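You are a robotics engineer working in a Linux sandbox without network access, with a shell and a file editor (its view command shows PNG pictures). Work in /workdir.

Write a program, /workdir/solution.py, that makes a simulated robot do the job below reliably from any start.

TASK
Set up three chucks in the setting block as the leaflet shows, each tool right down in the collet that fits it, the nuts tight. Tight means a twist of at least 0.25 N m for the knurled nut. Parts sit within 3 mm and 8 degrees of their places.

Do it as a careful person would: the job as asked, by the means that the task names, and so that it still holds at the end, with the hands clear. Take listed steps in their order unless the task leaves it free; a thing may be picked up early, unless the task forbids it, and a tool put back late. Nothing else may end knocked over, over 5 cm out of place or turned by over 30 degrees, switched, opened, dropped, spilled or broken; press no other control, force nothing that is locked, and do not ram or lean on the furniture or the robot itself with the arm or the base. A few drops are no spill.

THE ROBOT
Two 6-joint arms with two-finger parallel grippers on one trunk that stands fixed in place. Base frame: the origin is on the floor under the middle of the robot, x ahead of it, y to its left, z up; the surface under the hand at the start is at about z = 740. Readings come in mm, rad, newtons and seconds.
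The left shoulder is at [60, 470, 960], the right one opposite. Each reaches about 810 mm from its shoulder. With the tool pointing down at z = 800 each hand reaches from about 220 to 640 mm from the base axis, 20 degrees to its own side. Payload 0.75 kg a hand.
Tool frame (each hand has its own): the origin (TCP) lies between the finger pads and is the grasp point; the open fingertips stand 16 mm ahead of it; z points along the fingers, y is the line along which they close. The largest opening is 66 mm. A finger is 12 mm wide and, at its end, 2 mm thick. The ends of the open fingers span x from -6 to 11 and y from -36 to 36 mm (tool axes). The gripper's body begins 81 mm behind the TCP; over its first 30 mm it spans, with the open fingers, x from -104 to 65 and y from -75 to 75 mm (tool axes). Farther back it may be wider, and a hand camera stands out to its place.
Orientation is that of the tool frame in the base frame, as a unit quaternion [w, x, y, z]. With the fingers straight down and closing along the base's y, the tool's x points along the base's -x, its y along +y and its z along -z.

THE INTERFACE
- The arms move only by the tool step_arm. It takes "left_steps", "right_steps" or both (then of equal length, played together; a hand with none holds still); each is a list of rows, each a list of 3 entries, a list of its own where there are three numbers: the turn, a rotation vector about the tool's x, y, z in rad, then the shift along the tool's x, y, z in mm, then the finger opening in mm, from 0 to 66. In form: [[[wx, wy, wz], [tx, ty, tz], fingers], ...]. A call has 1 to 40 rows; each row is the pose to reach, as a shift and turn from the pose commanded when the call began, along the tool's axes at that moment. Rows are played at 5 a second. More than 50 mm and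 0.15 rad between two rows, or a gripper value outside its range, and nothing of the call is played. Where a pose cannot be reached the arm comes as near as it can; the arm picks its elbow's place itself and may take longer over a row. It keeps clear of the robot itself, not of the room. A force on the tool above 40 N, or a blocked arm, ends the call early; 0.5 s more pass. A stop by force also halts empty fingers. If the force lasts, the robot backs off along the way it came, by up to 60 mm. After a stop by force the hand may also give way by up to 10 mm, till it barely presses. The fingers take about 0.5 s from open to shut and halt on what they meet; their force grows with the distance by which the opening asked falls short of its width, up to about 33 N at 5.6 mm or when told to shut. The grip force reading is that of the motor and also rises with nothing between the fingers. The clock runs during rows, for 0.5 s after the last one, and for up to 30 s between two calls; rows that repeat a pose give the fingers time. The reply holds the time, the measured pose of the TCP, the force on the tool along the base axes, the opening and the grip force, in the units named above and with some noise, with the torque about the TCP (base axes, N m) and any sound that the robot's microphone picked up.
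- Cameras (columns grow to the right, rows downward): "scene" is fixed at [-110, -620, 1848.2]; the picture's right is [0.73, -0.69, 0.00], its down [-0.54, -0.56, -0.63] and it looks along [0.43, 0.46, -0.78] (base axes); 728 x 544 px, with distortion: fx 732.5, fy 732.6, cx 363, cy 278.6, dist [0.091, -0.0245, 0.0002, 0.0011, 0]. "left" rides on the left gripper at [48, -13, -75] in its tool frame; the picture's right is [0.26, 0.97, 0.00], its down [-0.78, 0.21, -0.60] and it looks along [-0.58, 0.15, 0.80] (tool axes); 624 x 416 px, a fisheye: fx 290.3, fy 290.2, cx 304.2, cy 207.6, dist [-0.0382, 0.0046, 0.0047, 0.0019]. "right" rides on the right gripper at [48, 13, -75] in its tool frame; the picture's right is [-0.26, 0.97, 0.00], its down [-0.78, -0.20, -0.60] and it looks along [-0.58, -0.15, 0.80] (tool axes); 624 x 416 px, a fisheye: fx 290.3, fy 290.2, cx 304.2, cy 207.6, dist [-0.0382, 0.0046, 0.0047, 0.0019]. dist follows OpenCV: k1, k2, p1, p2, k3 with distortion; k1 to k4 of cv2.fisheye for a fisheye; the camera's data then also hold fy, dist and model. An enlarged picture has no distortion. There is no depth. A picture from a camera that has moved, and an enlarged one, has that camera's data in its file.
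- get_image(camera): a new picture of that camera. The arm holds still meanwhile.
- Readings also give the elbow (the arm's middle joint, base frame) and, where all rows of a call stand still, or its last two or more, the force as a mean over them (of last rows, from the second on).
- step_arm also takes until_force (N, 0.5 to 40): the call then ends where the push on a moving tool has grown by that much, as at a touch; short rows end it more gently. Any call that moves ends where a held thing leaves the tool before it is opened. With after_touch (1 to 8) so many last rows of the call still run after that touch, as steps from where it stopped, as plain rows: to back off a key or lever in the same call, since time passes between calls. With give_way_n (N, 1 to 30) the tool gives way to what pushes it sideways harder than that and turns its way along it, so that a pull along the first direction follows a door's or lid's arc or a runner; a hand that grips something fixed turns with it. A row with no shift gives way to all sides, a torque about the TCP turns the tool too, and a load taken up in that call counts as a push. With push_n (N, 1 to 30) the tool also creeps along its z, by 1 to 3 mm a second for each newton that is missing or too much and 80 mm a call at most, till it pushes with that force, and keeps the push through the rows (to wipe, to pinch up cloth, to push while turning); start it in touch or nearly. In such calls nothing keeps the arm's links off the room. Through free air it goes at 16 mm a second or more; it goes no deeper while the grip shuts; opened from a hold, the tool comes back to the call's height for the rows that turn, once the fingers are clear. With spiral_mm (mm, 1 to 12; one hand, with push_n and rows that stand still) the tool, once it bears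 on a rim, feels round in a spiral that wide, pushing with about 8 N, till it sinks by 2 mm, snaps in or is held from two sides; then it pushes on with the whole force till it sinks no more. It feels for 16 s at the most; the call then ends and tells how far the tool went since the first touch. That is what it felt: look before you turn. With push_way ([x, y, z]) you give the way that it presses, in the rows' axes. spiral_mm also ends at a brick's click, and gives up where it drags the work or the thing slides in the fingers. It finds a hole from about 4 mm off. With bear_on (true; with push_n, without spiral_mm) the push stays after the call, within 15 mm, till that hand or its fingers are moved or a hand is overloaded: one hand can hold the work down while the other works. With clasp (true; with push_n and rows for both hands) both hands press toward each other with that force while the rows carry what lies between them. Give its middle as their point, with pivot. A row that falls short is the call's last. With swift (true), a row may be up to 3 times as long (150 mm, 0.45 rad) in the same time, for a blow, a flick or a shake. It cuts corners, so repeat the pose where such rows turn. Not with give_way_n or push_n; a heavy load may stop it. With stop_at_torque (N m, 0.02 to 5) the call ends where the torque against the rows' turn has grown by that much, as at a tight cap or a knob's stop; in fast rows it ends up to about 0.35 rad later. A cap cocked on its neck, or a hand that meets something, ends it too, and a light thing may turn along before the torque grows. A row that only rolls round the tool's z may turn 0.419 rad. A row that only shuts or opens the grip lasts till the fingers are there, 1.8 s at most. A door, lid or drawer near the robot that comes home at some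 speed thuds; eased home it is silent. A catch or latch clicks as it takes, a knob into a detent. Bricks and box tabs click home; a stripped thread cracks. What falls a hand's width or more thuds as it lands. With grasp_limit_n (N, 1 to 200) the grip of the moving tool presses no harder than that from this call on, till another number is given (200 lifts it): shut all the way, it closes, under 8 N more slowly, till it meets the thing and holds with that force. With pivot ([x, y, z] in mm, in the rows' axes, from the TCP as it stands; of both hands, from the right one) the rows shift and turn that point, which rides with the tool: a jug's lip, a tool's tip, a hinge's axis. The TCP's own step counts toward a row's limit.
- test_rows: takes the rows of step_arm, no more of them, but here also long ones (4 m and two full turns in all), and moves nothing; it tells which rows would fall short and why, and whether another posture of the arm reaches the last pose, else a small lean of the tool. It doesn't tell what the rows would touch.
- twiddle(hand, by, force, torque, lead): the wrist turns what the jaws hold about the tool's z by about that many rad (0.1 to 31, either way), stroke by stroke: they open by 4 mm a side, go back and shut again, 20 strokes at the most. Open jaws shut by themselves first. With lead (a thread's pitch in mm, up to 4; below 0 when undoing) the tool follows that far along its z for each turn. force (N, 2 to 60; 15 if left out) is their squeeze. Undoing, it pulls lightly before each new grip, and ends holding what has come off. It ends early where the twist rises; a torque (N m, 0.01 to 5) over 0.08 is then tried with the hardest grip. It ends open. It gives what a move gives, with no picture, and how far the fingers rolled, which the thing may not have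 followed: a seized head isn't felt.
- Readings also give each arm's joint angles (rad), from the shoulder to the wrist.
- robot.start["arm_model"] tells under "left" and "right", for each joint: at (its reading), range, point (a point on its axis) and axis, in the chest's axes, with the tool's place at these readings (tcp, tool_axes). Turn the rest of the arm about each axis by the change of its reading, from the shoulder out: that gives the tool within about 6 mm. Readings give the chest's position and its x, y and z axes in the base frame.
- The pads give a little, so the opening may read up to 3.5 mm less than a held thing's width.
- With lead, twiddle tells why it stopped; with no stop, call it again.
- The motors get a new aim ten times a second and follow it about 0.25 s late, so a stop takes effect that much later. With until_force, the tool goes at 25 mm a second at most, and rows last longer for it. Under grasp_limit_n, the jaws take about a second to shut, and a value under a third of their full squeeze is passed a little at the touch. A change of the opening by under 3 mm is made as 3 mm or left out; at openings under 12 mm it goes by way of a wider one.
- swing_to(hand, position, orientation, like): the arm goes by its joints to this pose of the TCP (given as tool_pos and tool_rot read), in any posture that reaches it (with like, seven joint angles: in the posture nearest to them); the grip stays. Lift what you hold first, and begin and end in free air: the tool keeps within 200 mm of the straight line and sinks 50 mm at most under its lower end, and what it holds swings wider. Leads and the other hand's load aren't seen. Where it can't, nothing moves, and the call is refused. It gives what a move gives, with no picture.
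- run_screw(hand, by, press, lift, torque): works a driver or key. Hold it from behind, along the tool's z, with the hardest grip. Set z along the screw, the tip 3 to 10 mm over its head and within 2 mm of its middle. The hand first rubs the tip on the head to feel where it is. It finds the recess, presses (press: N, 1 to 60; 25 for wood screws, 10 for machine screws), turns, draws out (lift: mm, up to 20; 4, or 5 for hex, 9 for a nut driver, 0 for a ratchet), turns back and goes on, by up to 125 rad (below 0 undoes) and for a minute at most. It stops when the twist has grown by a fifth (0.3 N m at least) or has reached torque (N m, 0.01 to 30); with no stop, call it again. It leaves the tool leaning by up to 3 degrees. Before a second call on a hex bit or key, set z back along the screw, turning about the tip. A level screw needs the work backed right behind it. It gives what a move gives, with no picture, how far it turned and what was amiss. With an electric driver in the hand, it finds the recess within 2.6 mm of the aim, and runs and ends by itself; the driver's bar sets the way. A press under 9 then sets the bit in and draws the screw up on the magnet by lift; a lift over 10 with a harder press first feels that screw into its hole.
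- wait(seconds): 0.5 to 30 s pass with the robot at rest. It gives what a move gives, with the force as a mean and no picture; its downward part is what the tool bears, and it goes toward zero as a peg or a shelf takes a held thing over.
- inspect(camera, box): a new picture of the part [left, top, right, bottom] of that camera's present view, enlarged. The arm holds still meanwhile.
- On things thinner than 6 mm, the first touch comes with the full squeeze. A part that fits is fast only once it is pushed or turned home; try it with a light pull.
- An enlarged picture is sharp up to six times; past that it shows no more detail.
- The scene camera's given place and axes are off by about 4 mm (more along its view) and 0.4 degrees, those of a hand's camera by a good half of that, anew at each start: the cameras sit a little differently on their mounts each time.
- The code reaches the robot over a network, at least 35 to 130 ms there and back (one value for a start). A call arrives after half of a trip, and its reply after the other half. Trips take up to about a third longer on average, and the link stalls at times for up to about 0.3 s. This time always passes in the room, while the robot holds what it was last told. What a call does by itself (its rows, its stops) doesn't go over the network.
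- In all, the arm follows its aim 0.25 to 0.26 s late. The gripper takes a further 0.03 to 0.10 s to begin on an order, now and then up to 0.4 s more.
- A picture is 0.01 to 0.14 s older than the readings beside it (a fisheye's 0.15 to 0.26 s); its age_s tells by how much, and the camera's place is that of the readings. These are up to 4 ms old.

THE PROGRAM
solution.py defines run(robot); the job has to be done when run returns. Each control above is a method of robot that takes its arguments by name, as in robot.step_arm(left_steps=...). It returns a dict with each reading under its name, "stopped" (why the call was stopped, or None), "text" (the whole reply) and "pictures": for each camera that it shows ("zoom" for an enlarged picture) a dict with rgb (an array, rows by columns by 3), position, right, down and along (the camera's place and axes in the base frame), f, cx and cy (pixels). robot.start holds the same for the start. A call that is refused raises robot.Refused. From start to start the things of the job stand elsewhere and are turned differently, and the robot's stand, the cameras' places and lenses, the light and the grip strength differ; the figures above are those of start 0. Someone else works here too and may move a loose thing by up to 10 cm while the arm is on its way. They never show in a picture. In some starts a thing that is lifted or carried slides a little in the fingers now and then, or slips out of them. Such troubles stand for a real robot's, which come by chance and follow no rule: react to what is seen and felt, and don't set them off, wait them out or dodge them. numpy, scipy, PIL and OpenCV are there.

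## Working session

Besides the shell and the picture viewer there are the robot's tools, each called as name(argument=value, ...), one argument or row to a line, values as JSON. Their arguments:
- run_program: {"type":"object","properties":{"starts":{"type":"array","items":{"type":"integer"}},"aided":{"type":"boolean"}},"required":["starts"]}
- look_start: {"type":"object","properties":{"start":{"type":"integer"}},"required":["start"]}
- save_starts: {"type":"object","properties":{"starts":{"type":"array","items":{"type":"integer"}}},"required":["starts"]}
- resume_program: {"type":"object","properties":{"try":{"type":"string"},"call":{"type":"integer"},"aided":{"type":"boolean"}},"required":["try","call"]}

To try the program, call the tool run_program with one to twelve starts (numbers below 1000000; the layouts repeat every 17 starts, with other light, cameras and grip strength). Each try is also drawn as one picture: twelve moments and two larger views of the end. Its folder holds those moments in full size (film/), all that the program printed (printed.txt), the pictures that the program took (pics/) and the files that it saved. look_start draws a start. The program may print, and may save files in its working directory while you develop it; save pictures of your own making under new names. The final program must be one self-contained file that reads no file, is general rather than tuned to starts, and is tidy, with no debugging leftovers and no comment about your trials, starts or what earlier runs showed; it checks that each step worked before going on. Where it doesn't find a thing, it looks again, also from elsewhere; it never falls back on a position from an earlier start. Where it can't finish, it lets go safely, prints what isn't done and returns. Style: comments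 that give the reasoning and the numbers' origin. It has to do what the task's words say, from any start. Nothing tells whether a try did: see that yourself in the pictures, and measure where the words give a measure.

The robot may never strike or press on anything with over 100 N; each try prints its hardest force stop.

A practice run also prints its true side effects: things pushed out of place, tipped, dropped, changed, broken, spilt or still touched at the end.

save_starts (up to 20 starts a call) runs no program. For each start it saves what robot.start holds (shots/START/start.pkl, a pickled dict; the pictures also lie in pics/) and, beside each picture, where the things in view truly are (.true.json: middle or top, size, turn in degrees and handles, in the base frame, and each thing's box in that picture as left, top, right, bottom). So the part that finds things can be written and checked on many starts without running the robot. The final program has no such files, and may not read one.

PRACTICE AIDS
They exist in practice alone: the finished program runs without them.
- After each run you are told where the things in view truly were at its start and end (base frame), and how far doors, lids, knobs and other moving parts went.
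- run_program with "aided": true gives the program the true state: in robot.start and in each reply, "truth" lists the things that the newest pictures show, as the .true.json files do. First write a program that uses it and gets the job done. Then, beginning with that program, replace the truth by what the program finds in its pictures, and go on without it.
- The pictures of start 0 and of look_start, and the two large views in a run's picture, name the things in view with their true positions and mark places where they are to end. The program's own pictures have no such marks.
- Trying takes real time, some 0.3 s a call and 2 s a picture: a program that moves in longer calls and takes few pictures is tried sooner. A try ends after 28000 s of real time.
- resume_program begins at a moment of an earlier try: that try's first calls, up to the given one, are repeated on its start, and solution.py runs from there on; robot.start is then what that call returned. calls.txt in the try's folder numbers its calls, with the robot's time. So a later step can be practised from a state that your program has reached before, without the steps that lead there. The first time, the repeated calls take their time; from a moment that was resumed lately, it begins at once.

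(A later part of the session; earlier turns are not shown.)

```bash
cd /workdir; cat src/e_survey.py src/f_plan.py src/g_calibrate.py
```

```text
# -------------------------------------------------------------------- survey

# The part of the bench that the arms can work on.
BENCH_LOW, BENCH_HIGH = np.array([210.0, -490.0]), np.array([690.0, 390.0])
BENCH_CORNERS = np.array([(x, y, z) for x in (BENCH_LOW[0], BENCH_HIGH[0])
                          for y in (BENCH_LOW[1], BENCH_HIGH[1]) for z in (TABLE, TABLE + 70)])
# The tool block's three holes: along it, and how high their floors are.
TOOL_HOLES = [frame(p=(0, y, 6)) for y in (-55, 0, 55)]


class Survey:
    """Finds things anywhere on the bench in one picture."""

    CELL = 40.0

    def __init__(self, picture):
        self.picture = picture
        spots = self.spots(12.0)
        spots = spots[picture.shows(picture.project(spots))]
        self.grain = Grain(picture, picture.scale(spots.mean(0)))
        # The bench's middle is mostly bare, so the median there is its colour in this light.
        self.bare = np.median(self.colours(spots[np.argsort(length(spots - (450, -30, TABLE)))[:600]]), 0)

    @staticmethod
    def spots(step):
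        x, y = (np.arange(a + step / 2, b, step) for a, b in zip(BENCH_LOW, BENCH_HIGH))
        return np.stack(np.meshgrid(x, y, [TABLE], indexing="ij"), -1)[:, :, 0]

    def colours(self, P):
        return 2 * np.log(self.picture.sample(self.picture.soft, self.picture.project(P)))

    def tone(self, P):
        """Lightness and warmth (red over blue) at points, as logs against the bare bench."""
        colour = self.colours(P) - self.bare
        return colour.mean(-1), colour[..., 0] - colour[..., 2]

    def looks_right(self, thing):
        """Tell steel, black, gold, wood and the grey block apart; edges alone can mistake them."""
        shape = thing.shape
        if isinstance(shape, Slab):
            top = np.c_[grid(0.4, 0.1, np.eye(2)) * shape.half * 2, np.full(64, shape.height)]
            warmth = np.median(self.tone(apply(thing.pose, top))[1])
            return warmth < -0.2 if shape is BLOCK else warmth > 0.15
        if shape in TOOLS:
            # 67 mm up are the edge finder's red band, the reamer's gold flutes, the test bar's black head.
            facing = unit(apply(inverse(thing.pose), self.picture.eye) * [1, 1, 0])
            band = apply(thing.pose, grid(2, 1, np.eye(3)) + 6 * facing + 67 * UP)
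            red, green, blue = self.colours(band).mean(0) - self.bare
            kind = 2 if red < -1.05 else 1 if green - blue > 0.6 else 0
            return shape is TOOLS[kind] and (kind > 0 or red - green > 0.25)
        light, warmth = np.median(self.tone(apply(thing.pose, shape.points * [0.85, 0.85, 1])), 1)
        return light < -0.6 if shape is NUT else light > -0.75 and warmth < 0.3

    def cells(self, behind):
        """The middles of the cells in view, up to x = behind; seen from farther off, parts are too small."""
        spots = self.spots(self.CELL).reshape(-1, 3)
        spots = spots[(spots[:, 0] < behind + self.CELL / 2) & self.picture.shows(self.picture.project(spots))]
        away = length(spots - self.picture.eye)
        return spots[away < 1.6 * np.percentile(away, 20)]

    def unexplained(self, cells, known):
        """Those cells that show edges of something other than the known things."""
        spots = self.spots(3.0) + 8 * UP
        pixels = self.picture.project(spots)
        hidden = ~self.picture.unhidden(spots.reshape(-1, 3), known).reshape(spots.shape[:2])
        edgy = (length(self.picture.sample(self.grain.lie, pixels)) > 0.4) & self.picture.shows(pixels)
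        edgy = spots[edgy & (cv2.dilate(np.uint8(hidden), np.ones((5, 5))) == 0)]
        return [cell for cell in cells if (np.abs(edgy - cell).max(1) < 0.7 * self.CELL).sum() > 12]

    def places(self, group, poses, cells, step):
        """The best place of a group of things in each cell and pose, best first."""
        shifts, found = grid(self.CELL / 2, step), []
        for cell in cells:
            for pose in poses:
                pose = shifted(pose, cell)
                E = self.picture.edges_of([Thing(t.shape, pose @ t.pose) for t in group])
                if len(E) >= 15:
                    scores = self.grain.score(E, shifts)
                    found.append((scores.max(), shifted(pose, shifts[scores.argmax()])))
        return [pose for _, pose in sorted(found, key=lambda f: -f[0])]

    def slabs(self, shape, yaws, known, any_colour=False):
        """Fits of a block, sought by its colour first and then by its edges; the best first."""
        spots = self.spots(10.0) + shape.height * UP
        warmth = self.tone(spots)[1]
        likely = self.picture.shows(self.picture.project(spots)) & (warmth < -0.2 if shape is BLOCK else warmth > 0.15)
        # A block is narrow: a wide field of its colour is something else.
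        peak = cv2.blur(np.float32(likely), (5, 5)) - cv2.blur(np.float32(likely), (25, 25))
        group = [Thing(shape, np.eye(4))] + [Thing(TOOLS[1], hole) for hole in TOOL_HOLES if shape is TOOL_BLOCK]
        fits = []
        for cell in np.unique((spots[(peak > 0.35) | any_colour][:, :2] - BENCH_LOW) // self.CELL, axis=0):
            middle = np.r_[BENCH_LOW + (cell + 0.5) * self.CELL, TABLE]
            if any(thing.distance(middle + 20 * UP) < 0 for thing in known):
                continue
            for pose in self.places(group, [standing(0, 0, 0, a) for a in yaws], [middle], 2.5)[:1]:
                fit = Fit([self.picture], [Thing(t.shape, pose @ t.pose) for t in group],
                          doubts(4, 4, yaw=0.04), (4, 2, 1, 1), known)
                # The reamers only stand in for tools that may be there, so the block has to convince alone.
                fit = Fit([self.picture], [Thing(shape, fit.poses[0])], doubts(2, 2, yaw=0.02), (2, 1, 1), known)
                if fit.share > 0.65 if any_colour else fit.share > 0.5 and fit.good > 22 and self.looks_right(fit.thing):
                    fits.append(fit)
        return sorted(fits, key=lambda f: -f.merit)

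    def tools_in(self, tool_block, shapes):
        """Those of the tools that stand in the block's holes."""
        found, around = [], [tool_block]
        for shape in shapes:
            fits = []
            for hole in TOOL_HOLES:
                poses = seek(self.picture, shape, [tool_block.pose @ hole], grid(5, 1), 0.7, around)
                fits.append(best_fit(self.picture, shape, poses[:2], doubts(1.5, 1.5), (1.5, 1), around))
            fits = [f for f in fits if f.share > 0.4 and self.looks_right(f.thing)]
            found += [max(fits, key=lambda f: f.merit).thing] if fits else []
        return found

    def parts(self, shapes, known, cells, lying):
        """Fits of what may be parts of these like shapes, each as the shape that suits it; the best first."""
        typical, poses, doubt = shapes[len(shapes) // 2], [np.eye(4)], doubts(4, 4)
        if lying:
            # At half a step's yaw the part's ends are 2 mm off, which the blur forgives.
            yaws = np.linspace(0, 2 * np.pi, int(typical.height * 0.8), endpoint=False)
            poses, doubt = frame(spin(2, yaws)) @ typical.lying, doubts(4, 4, 0, 0.02, 0.02, 0.06)
            cells = self.unexplained(cells, known)
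        likely = (Thing(typical, pose) for pose in self.places([Thing(typical, np.eye(4))], poses, cells, 2.0))
        found = []
        for guess in islice((t for t in likely if has_room(t, known) and self.looks_right(t)), 30):
            fits = [Fit([self.picture], [Thing(s, guess.pose)], doubt, (2, 1, 1), known) for s in shapes]
            fit = max(fits, key=lambda f: f.good)
            # Something that is mostly hidden could be borrowing the edges of what hides it.
            if fit.share > 0.5 and fit.good >= 25 and self.looks_right(fit.thing):
                found.append(fit)
        return sorted(found, key=lambda f: -f.merit)

    def still_shows(self, part, others):
        """Whether a part is where it is thought to be; out of sight, it is taken to be."""
        if not self.picture.shows(self.picture.project(part.middle)):
            return True
        fit = Fit([self.picture], [part], doubts(2, 2, 1, 0.01, 0.01, 0.02), (2, 1, 1), others)
        return fit.share > 0.6 and self.looks_right(fit.thing)

    def news(self, earlier, explained):
        """The picture, masked to what has changed since an earlier survey and is none of the explained things."""
        picture = copy(self.picture)
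        changed = length(cv2.GaussianBlur(picture.soft - earlier.picture.soft, (0, 0), 1.5)) > 0.07
        # Slivers come from the parked arms, which never stop at quite the same place.
        mask = cv2.dilate(cv2.morphologyEx(np.uint8(changed), cv2.MORPH_OPEN, np.ones((5, 5))), np.ones((9, 9)))
        for thing in explained:
            outline = cv2.convexHull(np.int32(picture.project(thing.points)))
            cv2.fillConvexPoly(mask, outline, 0)
            cv2.polylines(mask, [outline], True, 0, 9)
        picture.mask = mask
        return picture

    def strays(self, shape, news, last_seen):
        """For each patch of new edges, the poses in which a part could make them, the likeliest first.

        A fallen part may rest on or against anything, so it is tried in every direction.
        How far along the line of sight it lies is left open.
        """
        spots = self.spots(2.0) + 25 * UP
        pixels = news.project(spots)
        edgy = np.float32(length(news.sample(Grain(news, 0.5).lie, pixels)) > 0.35) * news.shows(pixels)
        step = 4 / np.hypot(shape.radius, shape.height / 2)
        turns = np.concatenate([spin(2, np.linspace(0, 2 * np.pi, 1 + int(2 * np.pi * np.sin(lean) / step), False))
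                                @ spin(1, lean) for lean in np.linspace(0, np.pi, int(np.pi / step))])
        # Most parts come to rest within a hand's length of where they fell.
        near = 1 / (1 + (length((spots - last_seen)[..., :2]) / 150) ** 2)
        for _ in range(6):
            mass = cv2.GaussianBlur(edgy, (0, 0), 8)
            if mass.max() < 0.04:
                return
            spot = spots.reshape(-1, 3)[np.argmax(mass * near * (mass >= 0.04))]
            edgy *= length(spots - spot) > 40
            poses = frame(turns, spot - turns[:, :, 2] * shape.height / 2)
            poses = seek(news, shape, poses, grid(shape.height / 2 + 8, 2, across(spot - news.eye)), 1.3)[:150]
            say("patch", spot, mass.max())
            yield [pose for pose in poses if self.looks_right(Thing(shape, pose))][:40]


def bore_of(picture, collet):
    """The radius of a collet's bore; its edge shows 0.6 mm farther out, on the chamfer."""
    radii = np.arange(4.5, 9.6, 0.25)
    grain = Grain(picture, 0.25 * picture.scale(collet.middle))
    scores = [grain.score(apply(collet.pose, round_edges(r, 39, 30)), grid(0.75, 0.5)).max() for r in radii]
    return radii[np.argmax(np.convolve(scores, np.ones(3), "same"))] - 0.6


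def yaw_scores(picture, body, others, yaws):
    """How well a body's shank agrees with a picture, turned by each of the yaws."""
    grain, scores = Grain(picture, 0.3 * picture.scale(body.middle)), []
    for yaw in yaws:
        turned = Thing(BODY, body.pose @ standing(0, 0, 0, yaw))
        E = picture.edges_of([turned], others)
        E = E[apply(inverse(turned.pose), E[:, 2])[:, 2] < BODY.SHANK_LENGTH - 1]
        scores.append(grain.score(E, grid(0.75, 0.5)).max() * len(E) / (len(E) + 10) if len(E) else 0.0)
    return np.array(scores)


def has_room(thing, others):
    P = apply(thing.pose, np.vstack([thing.shape.points, thing.shape.points * [0.5, 0.5, 1]]))
    return all(other.distance(P).min() > -4 and length(other.middle - thing.middle) > 12 for other in others)


class Leaflets:
    """The sheets that lean behind the work, their feet at x = foot."""

    LEAN = 63 * DEG

    def __init__(self, foot):
        self.foot = foot

    def distance(self, P):
        return (self.foot - P[..., 0]) * np.sin(self.LEAN) + (P[..., 2] - TABLE) * np.cos(self.LEAN)


class Clutter(Leaflets):
    """Whatever else stands on the bench: all that isn't bare, and the leaflets behind."""

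    STEP = 4.0
    HEIGHT = 38.0         # the neighbouring kits' nearest things are lower than this

    def __init__(self, survey, block, known):
        picture, spots = survey.picture, survey.spots(self.STEP)
        light, warmth = survey.tone(spots)
        hidden = ~picture.unhidden(spots.reshape(-1, 3), known).reshape(light.shape)
        seen = picture.shows(picture.project(spots)) & ~cv2.dilate(np.uint8(hidden), np.ones((7, 7))).astype(bool)
        bare = seen & (np.abs(warmth) < 0.17) & (light > -0.9) & (light < 0.35)
        front = np.flatnonzero(bare.mean(1) > 0.15)[0]
        foreign = cv2.morphologyEx(np.uint8(seen & ~bare), cv2.MORPH_OPEN, np.ones((3, 3)))
        foreign[:front + 4] = 0
        self.gaps = cv2.distanceTransform(1 - foreign, cv2.DIST_L2, 5) * self.STEP
        # The leaflet's foot is where the bare bench ends behind the block.
        x, y = block.pose[:2, 3]
        behind = (spots[:, 0, 0] > x + 100)[:, None] & (np.abs(spots[0, :, 1] - y) < 150)
        covered = np.flatnonzero((foreign * behind).sum(1) > 0.5 * (seen * behind).sum(1) + 5)
        super().__init__(spots[covered[0], 0, 0] - self.STEP if len(covered) else BENCH_HIGH[0])

    def distance(self, P):
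        cell = np.clip((P[..., :2] - BENCH_LOW) // self.STEP, 0, np.array(self.gaps.shape) - 1).astype(int)
        beside, above = self.gaps[cell[..., 0], cell[..., 1]] - self.STEP / 2, P[..., 2] - TABLE - self.HEIGHT
        return np.minimum(np.maximum(beside, above), super().distance(P))


# ------------------------------------------------------------------ planning

CASE_POINTS = Gripper.case_points()
# Stands in for things not yet seen: the whole bench, up to above the tallest tool.
ANYTHING = Thing(Slab("anything", 2000, 2000, 115), standing(500, 0))


class Bench:
    """All that the hand has to keep clear of."""

    FAR = 28.0            # clearances beyond this are all the same
    STAND = (186, 830)    # front and top of the beam that carries the arms, as test_rows draws them

    def __init__(self, things, clutter=None):
        self.things, self.clutter = list(things), clutter

    def besides(self, *things):
        return [t for t in self.things if t not in things]

    def distance(self, P, without=()):
        found = np.minimum(np.minimum(P[:, 2] - TABLE, self.FAR), (P[:, [0, 2]] - self.STAND).max(1))
        if self.clutter:
            found = np.minimum(found, self.clutter.distance(P))
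        things = [t for t in self.things if t not in without and t.in_hand is None and not t.lost]
        low = np.flatnonzero(P[:, 2] < TABLE + 150 + self.FAR)
        Q = P[low]
        for thing in things:
            reach = np.hypot(thing.shape.radius, thing.shape.height / 2) + self.FAR
            near = low[((Q - thing.middle) ** 2).sum(1) < reach ** 2]
            found[near] = np.minimum(found[near], thing.distance(P[near]))
        return found

    def clearance(self, poses, points, without=()):
        """For each pose, the least distance of some points in its frame from anything."""
        found = [np.zeros(0)]
        for first in range(0, len(poses), 200):
            T = poses[first:first + 200]
            P = points @ np.swapaxes(T[:, :3, :3], 1, 2) + T[:, None, :3, 3]
            found.append(self.distance(P.reshape(-1, 3), without).reshape(len(T), -1).min(1))
        return np.concatenate(found)

    def hand_clearance(self, poses, opening, without=()):
        # The case is less well known than the fingers, and thin things can poke between its points.
        return np.minimum(self.clearance(poses, Gripper(opening).finger_points(), without),
                          self.clearance(poses, CASE_POINTS, without) - 4)

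    def awkwardness(self, side, tools, opening, rise, without=()):
        """A cost for working at each of the tool poses and rising from it; infinite where it can't be done."""
        room = np.min([joint_room(backward(side, shifted(tools, up * UP))) for up in (0, rise / 2, rise)], 0)
        clear = np.zeros(room.shape)
        # Heights are known better than places, and the fingertips work close above things.
        clear[room > 0] = self.hand_clearance(shifted(tools[room > 0], 4 * UP), opening, without)
        # The straighter the elbow and the flatter the hand, the more the hand scatters and yields.
        straight = np.maximum(1.3 - backward(side, tools)[..., 2], 0)
        cost = (3 * np.maximum(1 - room / 0.25, 0) ** 2 + 5 * np.maximum(1 - clear / 10, 0) ** 2
                + 1.5 * straight ** 2 + 0.3 * (np.arccos(-tools[..., 2, 2].clip(-1, 1)) / (30 * DEG) - 0.8) ** 2)
        return np.where(clear > 3, cost, np.inf)

    def route(self, arm, goal, opening=None):
        """Legs of joint angles to the goal: up by the shoulder as far as needed, across, down."""
        start, held = arm.joints, arm.held
        lifts = np.array([0, 0.04, 0.08, 0.14, 0.22, 0.32, 0.45, 0.6])
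        best, roomiest = None, 0.4
        for up, down in sorted(((a, b) for a in lifts for b in lifts), key=sum):
            corners = [start, start - [0, up, 0, 0, 0, 0], goal - [0, down, 0, 0, 0, 0], goal]
            legs = [np.linspace(a, b, 2 + int(np.abs(b - a).max() / 0.02))
                    for a, b in zip(corners, corners[1:]) if np.any(a != b)]
            poses = forward(arm.side, np.concatenate(legs))
            room = self.hand_clearance(poses, opening or arm.gap)
            if held:
                room = np.minimum(room, self.clearance(poses, apply(held.in_hand, held.shape.points)))
            # Near its ends a route may be as tight as they are. On the way the arm trails by up
            # to 12 mm, and a part may also slide down in the fingers.
            way = np.r_[0, np.cumsum(length(np.diff(poses[:, :3, 3], axis=0)))]
            wanted = np.minimum(room[0] + 0.2 * way, room[-1] + 0.2 * (way[-1] - way)) - 1.5
            wanted = np.minimum(wanted, 23 if held else 15)
            share = 1 + ((room - wanted) / np.maximum(wanted, 5)).min()
            if share >= 1:
                return legs
            if share > roomiest + 0.02:
                best, roomiest = legs, share
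        return best

    def travel(self, arm, goal, opening=None):
        if not arm.aim_known:
            arm.swing(arm.joints)
        legs = self.route(arm, goal, opening)
        if legs is None:
            raise Trouble("no free way for the %s arm" % arm.side)
        for leg in legs:
            arm.glide(leg, speed=150 if arm.held else 220, opening=opening)


def parking_joints(side, eye):
    """Above the stand, out of the other arm's way, and hiding as little of the bench from an eye as may be."""
    spots, found = Survey.spots(20.0).reshape(-1, 1, 3), []
    for waist in np.array([90, 105]) * DEG * (-1 if side == "left" else 1):
        for out, up in ((250, 120), (250, -10), (190, -10)):
            q = backward(side, frame(hand_axes(waist, 0), SHOULDER[side] + spin(2, waist) @ (out, 0, up)))
            balls = limbs(side, q)
            found.append(((length(np.cross(balls[:, :3] - spots, unit(eye - spots))) < balls[:, 3]).any(1).sum(), q))
    return min(found, key=lambda f: f[0])[1]


class Hold:
    """How a shape is gripped: the point z of its axis lies ahead of the TCP, between the pads.

    Heading and tilt of a grasp count in the part's frame; rise is how far the hand lifts.
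    """

    HEADINGS = np.arange(0, 360, 5) * DEG

    def __init__(self, z, ahead, width, rise=40.0, tilts=(0, 70)):
        self.z, self.ahead, self.width, self.rise = z, ahead, width, rise
        self.opening = min(width + 16.0, WIDE_OPEN)
        self.tilts = np.arange(tilts[0], tilts[1] + 1, 5) * DEG
        self.grasps = self.grasp(*np.meshgrid(self.HEADINGS, self.tilts))

    def grasp(self, heading, tilt):
        """The tool's pose in the part's frame. The pads' middle is 2.5 mm off the tool's z."""
        return frame(hand_axes(heading, tilt), (0, 0, self.z)) @ frame(p=(-2.5, 0, -self.ahead))

    def slide(self, part):
        """How far a held part is from where this hold should have it."""
        return length(apply(part.in_hand, self.z * UP) - (2.5, 0, self.ahead))


# The heights keep the fingertips some 3 mm above the bench, the block or the collet.
HOLDS = {BODY: Hold(49, 4, 42), NUT: Hold(12.5, 9, 50),
         TOOLS[0]: Hold(68, 4, 13, 48), TOOLS[1]: Hold(72, 4, 14, 48), TOOLS[2]: Hold(70, 4, 20, 48)}
HOLDS.update({shape: Hold(32, 9, 32) for shape in COLLETS})
# The thinner a lying part, the nearer to the fingertips it has to be taken. The
# steepest tilts are for one that stands on its head.
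LYING_HOLDS = {BODY: Hold(46, 8, 42, tilts=(20, 150)), NUT: Hold(12.5, 9, 50, tilts=(20, 150)),
               TOOLS[0]: Hold(67, 13, 13, tilts=(30, 130)), TOOLS[1]: Hold(67, 13, 14, tilts=(30, 130)),
               TOOLS[2]: Hold(68, 11, 20, tilts=(30, 130))}
LYING_HOLDS.update({shape: Hold(31, 10, 32, tilts=(20, 150)) for shape in COLLETS})


# --------------------------------------------------------------- calibration

# Standard deviations of Arm.error: joint offsets, then the camera's seat (shift, turn).
ARM_DOUBT = np.r_[0.015, 0.015, 0.02, 0.04, 0.04, 0.04, 2, 2, 2, 0.004, 0.004, 0.004]


def view_joints(arm, bench, point, count, distances=(220, 270, 340), hiding=None):
    """Up to count postures, as unlike as may be, from which the hand camera sees a point past the
    fingers, and if it can, past all that is on the bench hiding."""
    bearing = np.arctan2(*(point - SHOULDER[arm.side])[1::-1])
    heading, tilt, roll, far = (v.ravel() for v in np.meshgrid(
        np.arange(-60, 61, 15) * DEG, np.arange(0, 61, 10) * DEG, np.array([-30, 0, 30]) * DEG, distances))
    R = hand_axes(bearing + heading, tilt) @ spin(2, roll)
    poses = frame(R, point - R @ arm.seat[:3, 3] - far[:, None] * (R @ unit(np.array([-0.1, 0, 1]))))
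    q = backward(arm.side, poses)
    fine = joint_room(q) > 0.12
    fine[fine] = bench.hand_clearance(poses[fine], WIDE_OPEN) > 20
    if hiding:
        sights = point + np.arange(50, 150, 10)[:, None] * unit(poses[:, None] @ arm.seat[:, 3] - np.r_[point, 1])[..., :3]
        clear = fine & (hiding.distance(sights.reshape(-1, 3)).reshape(len(q), -1).min(1) > 10)
        fine = clear if clear.any() else fine
    q, far = q[fine], far[fine]
    chosen = [int(np.argmin(length(q - q.mean(0)) + far / 100))] if len(q) else []
    while len(chosen) < min(count, len(q)):
        chosen.append(int(np.argmax(length(q[:, None] - q[chosen]).min(1) / far)))
    return q[chosen]


class Sighting:
    """The setting block as one hand picture shows it."""

    def __init__(self, arm, picture, block, slack):
        self.arm, self.picture = arm, picture
        sight = unit(block.middle - picture.eye)
        rolled = [motion(np.r_[0, 0, 0, a * DEG * sight], block.middle) @ block.pose for a in range(-8, 9, 2)]
        self.fit(seek(picture, BLOCK, rolled, grid(slack, 2, across(sight)), 1.2)[:3], (5, 3, 2, 1, 0.6))

    def fit(self, poses, reaches):
        picture = self.picture
        fit = best_fit(picture, BLOCK, poses, doubts(10, 10, 10, 0.06, 0.06, 0.06), reaches)
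        self.sound = fit.share > 0.6 and fit.good > 40
        self.seen = inverse(picture.pose) @ fit.poses[0] @ frame(p=(0, 0, BLOCK.height / 2))
        # Besides the fit's own doubt, the arm's links yield by some tenths of a mm.
        scatter = np.diag(np.repeat([0.25, 0.001], 3) ** 2)
        self.root = np.linalg.cholesky(np.linalg.inv(np.linalg.inv(fit.information + 1e-6 * np.eye(6)) + scatter)).T

    def misfit(self, error, block_pose):
        return self.root @ difference(self.arm.camera(self.picture.read, error) @ self.seen,
                                      block_pose @ frame(p=(0, 0, BLOCK.height / 2)))


def adjust(arms, block, guess, sightings):
    """Set the arms' errors and the block's pose so that all sightings agree."""
    def unpacked(u):
        errors = {arm: u[3 + 12 * k:15 + 12 * k] * ARM_DOUBT for k, arm in enumerate(arms)}
        return errors, guess @ standing(10 * u[0], 10 * u[1], 0, 0.02 * u[2])

    def misfits(u):
        errors, pose = unpacked(u)
        return np.concatenate([u] + [s.misfit(errors[s.arm], pose) for s in sightings if s.sound])

    errors, block.pose = unpacked(least_squares(misfits, np.zeros(3 + 12 * len(arms)), loss="soft_l1", f_scale=2.5).x)
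    for arm in arms:
        arm.error = errors[arm]


def calibrate(arms, block):
    """Learn where the hands truly are from their pictures of the bolted block."""
    # Nothing else is known yet: keep above the tallest tool and short of the leaflet.
    bench = Bench([ANYTHING], Leaflets(block.pose[0, 3] + 110))
    guess, sightings = block.pose, []
    for arm in arms:
        own = []
        for q in view_joints(arm, bench, block.middle, 14):
            if bench.route(arm, q) is None:
                continue
            bench.travel(arm, q)
            own.append(Sighting(arm, arm.eye.take(), block, 24 if any(s.sound for s in own) else 60))
            adjust(arms, block, guess, sightings + own)
            if sum(s.sound for s in own) == 7:
                break
        if sum(s.sound for s in own) < 4:
            raise Trouble("the %s hand's camera does not find the setting block" % arm.side)
        sightings += own
        bench.travel(arm, arm.parking)
    for s in sightings:
        s.picture.pose = s.arm.camera(s.picture.read)
        s.fit([block.pose], (2, 1, 0.6))
    adjust(arms, block, guess, sightings)
```

```bash
cd /workdir; cat src/h_job.py
```

```text
# ------------------------------------------------------------------- the work

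# The leaflet's chucks T1 to T3, each from the bottom up.
CHUCKS = [(BODY, collet, tool, NUT) for collet, tool in zip(COLLETS, TOOLS)]
LIKE_PARTS = [([NUT], 3), ([BODY], 3), (COLLETS, 3)] + [([tool], 1) for tool in TOOLS]


class Workplace:
    """The arms and what is known of the bench; it keeps that knowledge up to date."""

    def __init__(self, robot):
        self.arms = [Arm(robot, side) for side in ("right", "left")]
        self.scene = Camera(robot)
        self.block = self.first_survey = None
        self.first_things = []
        self.bench = Bench([])
        self.stacks = [[], [], []]
        self.misses = []          # tool poses at which a part could not be taken
        self.cramped = []         # places where a part left no room for a hand

    def prepare(self):
        """Find the setting block, and bring both hands and the scene camera to agree on it."""
        for arm in self.arms:
            arm.swing(arm.parking)
        yaws = np.arange(-12, 13, 2) * DEG
        fits = (Survey(self.scene.take()).slabs(BLOCK, yaws, [])
                or Survey(self.scene.mosaic(BENCH_CORNERS, 1.2)).slabs(BLOCK, yaws, [], any_colour=True))
        if not fits:
            raise Hopeless("the setting block is not in sight")
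        self.block = fits[0].thing
        calibrate(self.arms, self.block)
        self.bench = Bench([self.block])
        view, block = self.scene.view, self.block
        picture = self.scene.take(apply(block.pose, BLOCK.outline(BLOCK.height)[:, 0]), 25)
        shift = (seek(picture, BLOCK, [block.pose], grid(30, 1.5), 1.0)[0] - block.pose)[:3, 3]
        doubt = doubts(3, 3, 5, 0.005, 0.005, 0.005, view.pose[:3, :3])
        fit = Fit([picture], [block], doubt, (3, 2, 1, 0.6), pivot=view.eye,
                  start=np.r_[np.linalg.solve(doubt[:3, :3], shift), 0, 0, 0])
        view.pose = inverse(fit.move) @ view.pose

    def socket(self, k):
        """The pose of a body that is home in socket k, a little deeper if anything."""
        return self.block.pose @ frame(p=(0, BLOCK.SOCKETS[k], BLOCK.height + 1 - BODY.SHANK_LENGTH))

    def on_block(self, thing):
        return any(length((thing.pose - self.socket(k))[:2, 3]) < 15 for k in range(3))

    def park(self, but=None):
        for arm in self.arms:
            if arm is not but and np.abs(arm.joints - arm.parking).max() > 0.1:
                self.bench.travel(arm, arm.parking, None if arm.held else WIDE_OPEN)

    def find(self, shape):
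        """The part of this shape to fit next; it looks again if need be."""
        if not self.spares(shape) or self.disturbed():
            self.survey()
        if not self.spares(shape):
            self.survey()
        if not self.spares(shape):
            raise Hopeless("no %s is in sight" % shape.name)
        # One that is cramped waits till its neighbours are gone. One that is stuck in a chuck or has
        # fallen onto the block is in the way and comes first. Else from left to right, as the sockets go.
        return max(self.spares(shape), key=lambda t: (
            -sum(length(place - t.middle) < 20 for place in self.cramped),
            self.on_block(t) or t.middle[2] > TABLE + 45, t.pose[1, 3]))

    def spares(self, shape):
        return [t for t in self.bench.things if t.shape is shape and not t.lost and t not in sum(self.stacks, [])]

    def disturbed(self):
        """Whether a loose thing has left its place, as far as the arms leave the bench in view."""
        if any(thing.lost for thing in self.bench.things):
            return True
        picture = self.scene.take().past(self.arms)
        grain = Grain(picture, 0.5)
        for thing in self.bench.things:
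            if picture.shows(picture.project(thing.points)).all() and not self.on_block(thing):
                E = picture.edges_of([thing], self.bench.besides(thing))
                # A thing in its place scores 0.35 or more, the bare bench 0.15 at most.
                if len(E) > 15 and grain.score(E, grid(6, 1.5)).max() < 0.22:
                    say("GONE", thing.shape.name, thing.middle, grain.score(E, grid(6, 1.5)).max())
                    return True
        return False

    def missing(self, shapes, count=1):
        """How many of count things of some like shapes are still to be found."""
        return count - sum(thing.shape in shapes for thing in self.bench.things)

    def survey(self):
        """Find anew all that stands or lies loose on the bench."""
        self.park()
        survey, before = Survey(self.scene.mosaic(BENCH_CORNERS, 1.6).past(self.arms)), self.bench
        kept = [t for t in before.things if not t.lost
                and (self.on_block(t) or isinstance(t.shape, Lathe) and survey.still_shows(t, before.besides(t)))]
        bench = self.bench = Bench(kept)
        self.add_blocks(survey)
        # A block that is not found again is more likely hidden than gone.
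        bench.things += [t for t in before.things if isinstance(t.shape, Slab) and self.missing([t.shape])]
        bench.clutter = Clutter(survey, self.block, bench.things)
        self.add_parts(survey, False, trust=not self.first_survey)
        if self.first_survey:
            self.hunt(survey, before.besides(*kept))
        self.add_parts(survey, True)
        self.search(survey.picture)
        self.name_collets([t for t in bench.things if t.shape in COLLETS and t not in kept])
        bench.clutter = Clutter(survey, self.block, bench.things)
        if not self.first_survey:
            self.first_survey, self.first_things = survey, [copy(t) for t in bench.things]
        say("survey", [(t.shape.name[:8], *np.round(t.middle[:2]).tolist()) + (() if t.upright else ("lying",)) for t in bench.things if t not in kept])

    def add_blocks(self, survey):
        """Add the wooden blocks, and the tools that stand in theirs, as far as they are missing."""
        things, yaws = self.bench.things, np.arange(0, 180, 3) * DEG
        fits = [fit for shape in (TOOL_BLOCK, CHUCK_BLOCK) if self.missing([shape])
                for fit in survey.slabs(shape, yaws, things)]
        # Either block fits the other's edges by half, so each place goes to the one that fits it best.
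        for block in [fit.thing for fit in sorted(fits, key=lambda f: -f.share)]:
            core = apply(block.pose, block.shape.points * [0.5, 0.8, 0] + 20 * UP)
            if self.missing([block.shape]) and all(t.distance(core).min() > 0 for t in things):
                things.append(block)
        for tool_block in [t for t in things if t.shape is TOOL_BLOCK]:
            things += survey.tools_in(tool_block, [tool for tool in TOOLS if self.missing([tool])])

    def add_parts(self, survey, lying, trust=False):
        """Add those missing parts that stand, or lie, on the bench. trust: a clear fit needs no close look."""
        things = self.bench.things
        # The leaflet's drawings of the parts must not be taken for parts.
        cells = list(survey.cells(max(self.bench.clutter.foot - 30, self.block.pose[0, 3] + 105)))
        if self.first_survey and not lying:
            cells += [apply(t.pose, (0, y, t.shape.height)) for t in things if isinstance(t.shape, Slab)
                      for y in np.linspace(-0.8, 0.8, 6) * t.shape.half[1]]
        for shapes, count in LIKE_PARTS:
            # A tool that seems to stand on the bench stands in its block, if that is not found yet.
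            if not self.missing(shapes, count) or shapes[0] in TOOLS and not lying and self.missing([TOOL_BLOCK]):
                continue
            fits, refuted = survey.parts(shapes, things, cells, lying), []
            for fit in fits:
                if not self.missing(shapes, count) or len(refuted) == 3:
                    break
                if not has_room(fit.thing, things) or any(length(fit.thing.middle - p) < 25 for p in refuted):
                    continue
                # From afar, other things can match up to two thirds of a part's edges.
                if trust and fit.share > 0.72:
                    part = fit.thing
                else:
                    poses = [f.poses[0] for f in fits if length(f.thing.middle - fit.thing.middle) < 25]
                    part = self.close_look(shapes, poses if lying else poses[:1], grid(12, 1.5), resting=True)
                if part:
                    things.append(part)
                else:
                    refuted.append(fit.thing.middle)

    def hunt(self, survey, gone):
        """Look for missing parts wherever the bench has changed since the first survey. gone: as last seen."""
        for shapes, count in LIKE_PARTS:
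            for part in [t for t in gone if t.shape in shapes][:self.missing(shapes, count)]:
                moved = [t for t in self.bench.things if all(length(t.middle - f.middle) > 4 for f in self.first_things)]
                patches = survey.strays(shapes[len(shapes) // 2], survey.news(self.first_survey, moved), part.middle)
                part = next(filter(None, (self.pin_down(shapes, poses) for poses in patches if poses)), None)
                if part is None:
                    break
                self.bench.things.append(part)

    def pin_down(self, shapes, poses):
        """Find which of the scene camera's guesses is right, and how far along its line of sight."""
        middle = Thing(shapes[0], poses[0]).middle
        # Scaled so that it counts heights, which go from the bench to above the block.
        sight = middle - self.scene.view.eye
        sight = sight / sight[2]
        poses = [shifted(pose, (TABLE + height - middle[2]) * sight) for height in range(15, 96, 20) for pose in poses]
        shifts = np.arange(-10, 10, 1.2)[:, None, None] * sight + grid(3, 2, across(sight))
        return self.close_look(shapes, poses, shifts.reshape(-1, 3))

    def close_look(self, shapes, poses, shifts, resting=False):
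        """Try guesses at a part, each with some shifts, on a hand's pictures; returns the part that they bear out."""
        typical, things = shapes[len(shapes) // 2], self.bench.things
        middles = np.array([Thing(typical, pose).middle for pose in poses])
        arm = min(self.arms, key=lambda a: length(middles[0] - SHOULDER[a.side]))
        lean = 0.006 if resting and lean_of(poses[0]) < DEG else 0.05
        doubt, reaches = doubts(2, 2, 2, lean, lean, lean), (3, 2, 1.5, 1, 0.6, 0.5)
        for _ in self.views(arm, np.median(middles, 0), 2, (190, 220, 260, 320)):
            picture = arm.eye.take(middles, typical.height / 2 + 20)
            fit = best_fit(picture, typical, seek(picture, typical, poses, shifts, 1.0)[:15], doubt, reaches, things)
            fit = max((Fit([picture], [Thing(s, fit.poses[0])], doubt, reaches, things) for s in shapes),
                      key=lambda f: f.good)
            part = fit.thing
            say("close", part.shape.name, part.middle, round(lean_of(part.pose) / DEG), fit.good, fit.seen)
            sketch(picture, [fit], "close")
            if fit.share > 0.6 and fit.good > 20 and part.points[:, 2].min() > TABLE - 6 and has_room(part, things):
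                if part.shape in COLLETS and part.upright:
                    part.bore = bore_of(picture, part)
                if lean_of(part.pose) < 6 * DEG and part.pose[2, 3] < TABLE + 5:
                    part.pose = standing(*part.middle[:2], TABLE, yaw_of(part.pose))
                return part
        return None

    def views(self, arm, point, count, distances):
        """Bring a hand's camera to unlike views of a point, one by one, above whatever may be on the bench."""
        lofty = Bench([ANYTHING] + self.bench.things, self.bench.clutter)
        self.park(but=arm)
        arm.leave()
        for q in view_joints(arm, lofty, point, count, distances, self.bench):
            if lofty.route(arm, q, WIDE_OPEN) is not None:
                lofty.travel(arm, q, WIDE_OPEN)
                yield q

    def search(self, overview):
        """While parts are missing, look for them with the hands, first where the scene camera saw least."""
        field, bench = np.c_[grid(100, 20, np.eye(2)), np.zeros(100)], self.bench
        points = [np.array([x, y, TABLE]) for y in range(-390, 300, 170) for x in (310, 460, 610)]
        points.sort(key=lambda p: np.mean(overview.shows(overview.project(p + field))
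                                          & overview.unhidden(p + field, bench.things)))
        for lying in (False, True):
            for point in points:
                if not any(self.missing(*like) for like in LIKE_PARTS):
                    return
                arm = min(self.arms, key=lambda a: length(point - SHOULDER[a.side]))
                for _ in self.views(arm, point, 1, (270, 340)):
                    survey, before = Survey(arm.eye.take(point + field, 30)), list(bench.things)
                    self.add_blocks(survey)
                    self.add_parts(survey, lying)
                    say("search", point, [(t.shape.name, t.middle.round(), t.upright) for t in bench.besides(*before)])

    def name_collets(self, collets):
        """Tell newly found collets apart by their bores; one that can't be looked into is what is left over."""
        shapes = [s for s in COLLETS if s not in [t.shape for t in self.bench.besides(*collets)]]
        for collet in [t for t in collets if t.upright and not t.bore]:
            self.park()
            picture = self.scene.take(collet.middle[None])
            fit = Fit([picture], [collet], doubts(2, 2, 1), (1.5, 1, 0.6), self.bench.besides(collet))
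            collet.bore = bore_of(picture, fit.thing)
        say("bores", np.array([t.bore or 0 for t in collets]))
        names = min(permutations(shapes, len(collets)),
                    key=lambda order: sum(((t.bore or s.bore) - s.bore) ** 2 for t, s in zip(collets, order)))
        for collet, shape in zip(collets, names):
            collet.shape = shape

    def locate(self, arm, part, slack):
        """Find a resting part within slack of its place; returns the hand's picture, or None."""
        others = self.bench.besides(part)
        picture = arm.eye.take(part.points, slack + 3)
        plumb = lean_of(part.pose) < 2 * DEG
        poses = [motion(np.r_[z * UP, a * UP], part.middle) @ part.pose
                 for z in (-2.5, 0, 2.5) for a in ([0] if plumb else np.arange(-4, 5) * 0.03)]
        doubt = doubts(2, 2, 2, 0.006, 0.006) if plumb else doubts(2, 2, 2, 0.03, 0.03, 0.03)
        poses = [part.pose] + seek(picture, part.shape, poses, grid(slack, 0.7), 0.7, others)[:4]
        fit = best_fit(picture, part.shape, poses, doubt, (2.5, 1.5, 1, 0.7, 0.5, 0.4), others)
        say("locate", part.shape.name, fit.poses[0][:3, 3] - part.pose[:3, 3], fit.good, fit.seen)
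        if fit.share < 0.5:
            sketch(picture, [fit], "unfound")
            return None
        part.pose = fit.poses[0]
        if part.shape is BODY:
            self.read_yaw(picture, part)
        return picture

    def read_yaw(self, picture, body):
        """Turn a body's pose so that its flats lie as the picture shows them, if it shows them clearly."""
        others, yaws = self.bench.besides(body), np.arange(0, 180, 3) * DEG
        scores = yaw_scores(picture, body, others, yaws)
        best = yaws[scores.argmax()]
        rival = scores[np.abs(wrapped(yaws - best, np.pi)) > 15 * DEG].max()
        say("yaw", round(wrapped(best, np.pi) / DEG), "%.3f %.3f" % (scores.max(), rival))
        if scores.max() > 0.1 and scores.max() > 1.12 * rival:
            body.pose = body.pose @ standing(0, 0, 0, wrapped(best, np.pi))
            doubt = doubts(0.3, 0.3, 0.3, 0.002, 0.002, 0.025, body.pose[:3, :3])
            body.pose = Fit([picture], [body], doubt, (1, 0.5, 0.4), others).poses[0]
            body.yaw_known = True

    def look_in_hand(self, arm, also=np.zeros((0, 3)), fresh=False):
        """Measure how the part sits in the fingers; fresh: they have only just shut on it.
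        Returns the picture, which also takes in some points, or None if it doesn't show the part."""
        part, others = arm.held, self.bench.besides(arm.held)
        part.pose = arm.held_pose
        picture = arm.eye.take(np.vstack([part.points, part.points - (0 if fresh else 18) * UP, also]), 4)
        part.pose, tcp, pinch = arm.held_pose, arm.pose[:3, 3], arm.pose[:3, 1]
        ahead = unit(np.cross(pinch, part.pose[:3, 2]))
        along = np.cross(ahead, pinch)
        axes = np.stack([ahead, pinch, along], 1)

        def turned(axis, most):
            return [motion(np.r_[0, 0, 0, a * DEG * axis], tcp) @ part.pose for a in range(-most, most + 1, 2)]

        def worth(fit):
            """One picture tells little about depth, so the farther a fit strays, the better it has to be."""
            move = fit.poses[0] @ inverse(part.pose)
            sideways, _, slide = np.abs((apply(move, tcp) - tcp) @ axes)
            swivel = abs(turn_of(move[:3, :3]) @ pinch) / DEG
            return fit.merit / (1 + min(0.03 * slide, 0.1) + min(0.04 * (sideways + swivel), 0.5))

        if fresh:
            # The shutting fingers push it over the bench and set it parallel to themselves.
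            doubt = doubts(1.5, 1.5, 0.7, 0.01, 0.01, 0.01)
            searches = [(doubt, turned(ahead, 6), grid(5, 0.5))]
        else:
            # Between flat pads it can only slide along them and swivel about the line that joins them.
            doubt, wide = doubts(1, 0.2, 1, 0.002, 0.02, 0.002, axes), doubts(1, 1, 1, 0.01, 0.02, 0.01, axes)
            shifts = grid(40, 1.0, [ahead, along])
            searches = [(doubt, [part.pose], np.arange(-40, 12, 0.5)[:, None] * along),
                        (wide, turned(pinch, 4), grid(3, 0.5, [ahead, along])),
                        (wide, turned(pinch, 32), shifts[(np.abs(shifts @ ahead) < 8) & (shifts @ along < 12)])]
        fits = [Fit([picture], [part], doubt, (1, 0.5, 0.4), others, tcp)]
        for doubt, poses, shifts in searches:
            fits += [Fit([picture], [Thing(part.shape, pose)], doubt, (1.5, 1, 0.5, 0.4), others, tcp)
                     for pose in seek(picture, part.shape, poses, shifts, 0.5, others)[:3]]
        fit = max(fits, key=worth)
        say("in hand", part.shape.name, fresh, *[x for f in (fits[0], fit, max(fits, key=lambda f: f.merit)) for x in ((difference(f.poses[0], part.pose).reshape(2, 3) @ axes * [[1], [57]]).ravel().round(1), "%d/%d" % (f.good, f.seen))])
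        if fit.share < 0.55:
            sketch(picture, [fit], "unheld")
            return None
        part.pose = fit.poses[0]
        if part.shape is BODY and not part.yaw_known:
            self.read_yaw(picture, part)
        part.in_hand = inverse(arm.pose) @ part.pose
        return picture

    def align(self, picture, things, about):
        """The small motion that brings the block and what is on it to where a picture shows them."""
        fit = Fit([picture], things, doubts(2, 2, 0.5, 0.002, 0.002, 0.004), (2, 1, 0.5, 0.4),
                  self.bench.besides(*things), about)
        say("align", fit.doubt @ fit.u * [1, 1, 1, 57, 57, 57], fit.good, fit.seen)
        return fit.move if fit.share > 0.3 else np.eye(4)

    def look_on_block(self, arm, part, seat):
        """The fit of a part that should be at a seat, measured against what is under it."""
        under = [t for t in self.bench.besides(part) if self.on_block(t) and not t.lost]
        part.pose = seat
        picture = arm.eye.take(part.points, 14)
        picture.pose = inverse(self.align(picture, under, seat[:3, 3])) @ picture.pose
        others = self.bench.besides(part)
        poses = [seat] + seek(picture, part.shape, [seat], np.arange(-6, 35, 0.4)[:, None] * UP, 0.4, others)[:2]
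        fit = best_fit(picture, part.shape, poses, doubts(0.5, 0.5, 2, 0.02, 0.02), (1.5, 1, 0.5, 0.4), others)
        say("SEATED", part.shape.name, difference(fit.poses[0], seat) * [1, 1, 1, 57, 57, 57], fit.good, fit.seen)
        sketch(picture, [fit], "seated")
        return fit
```

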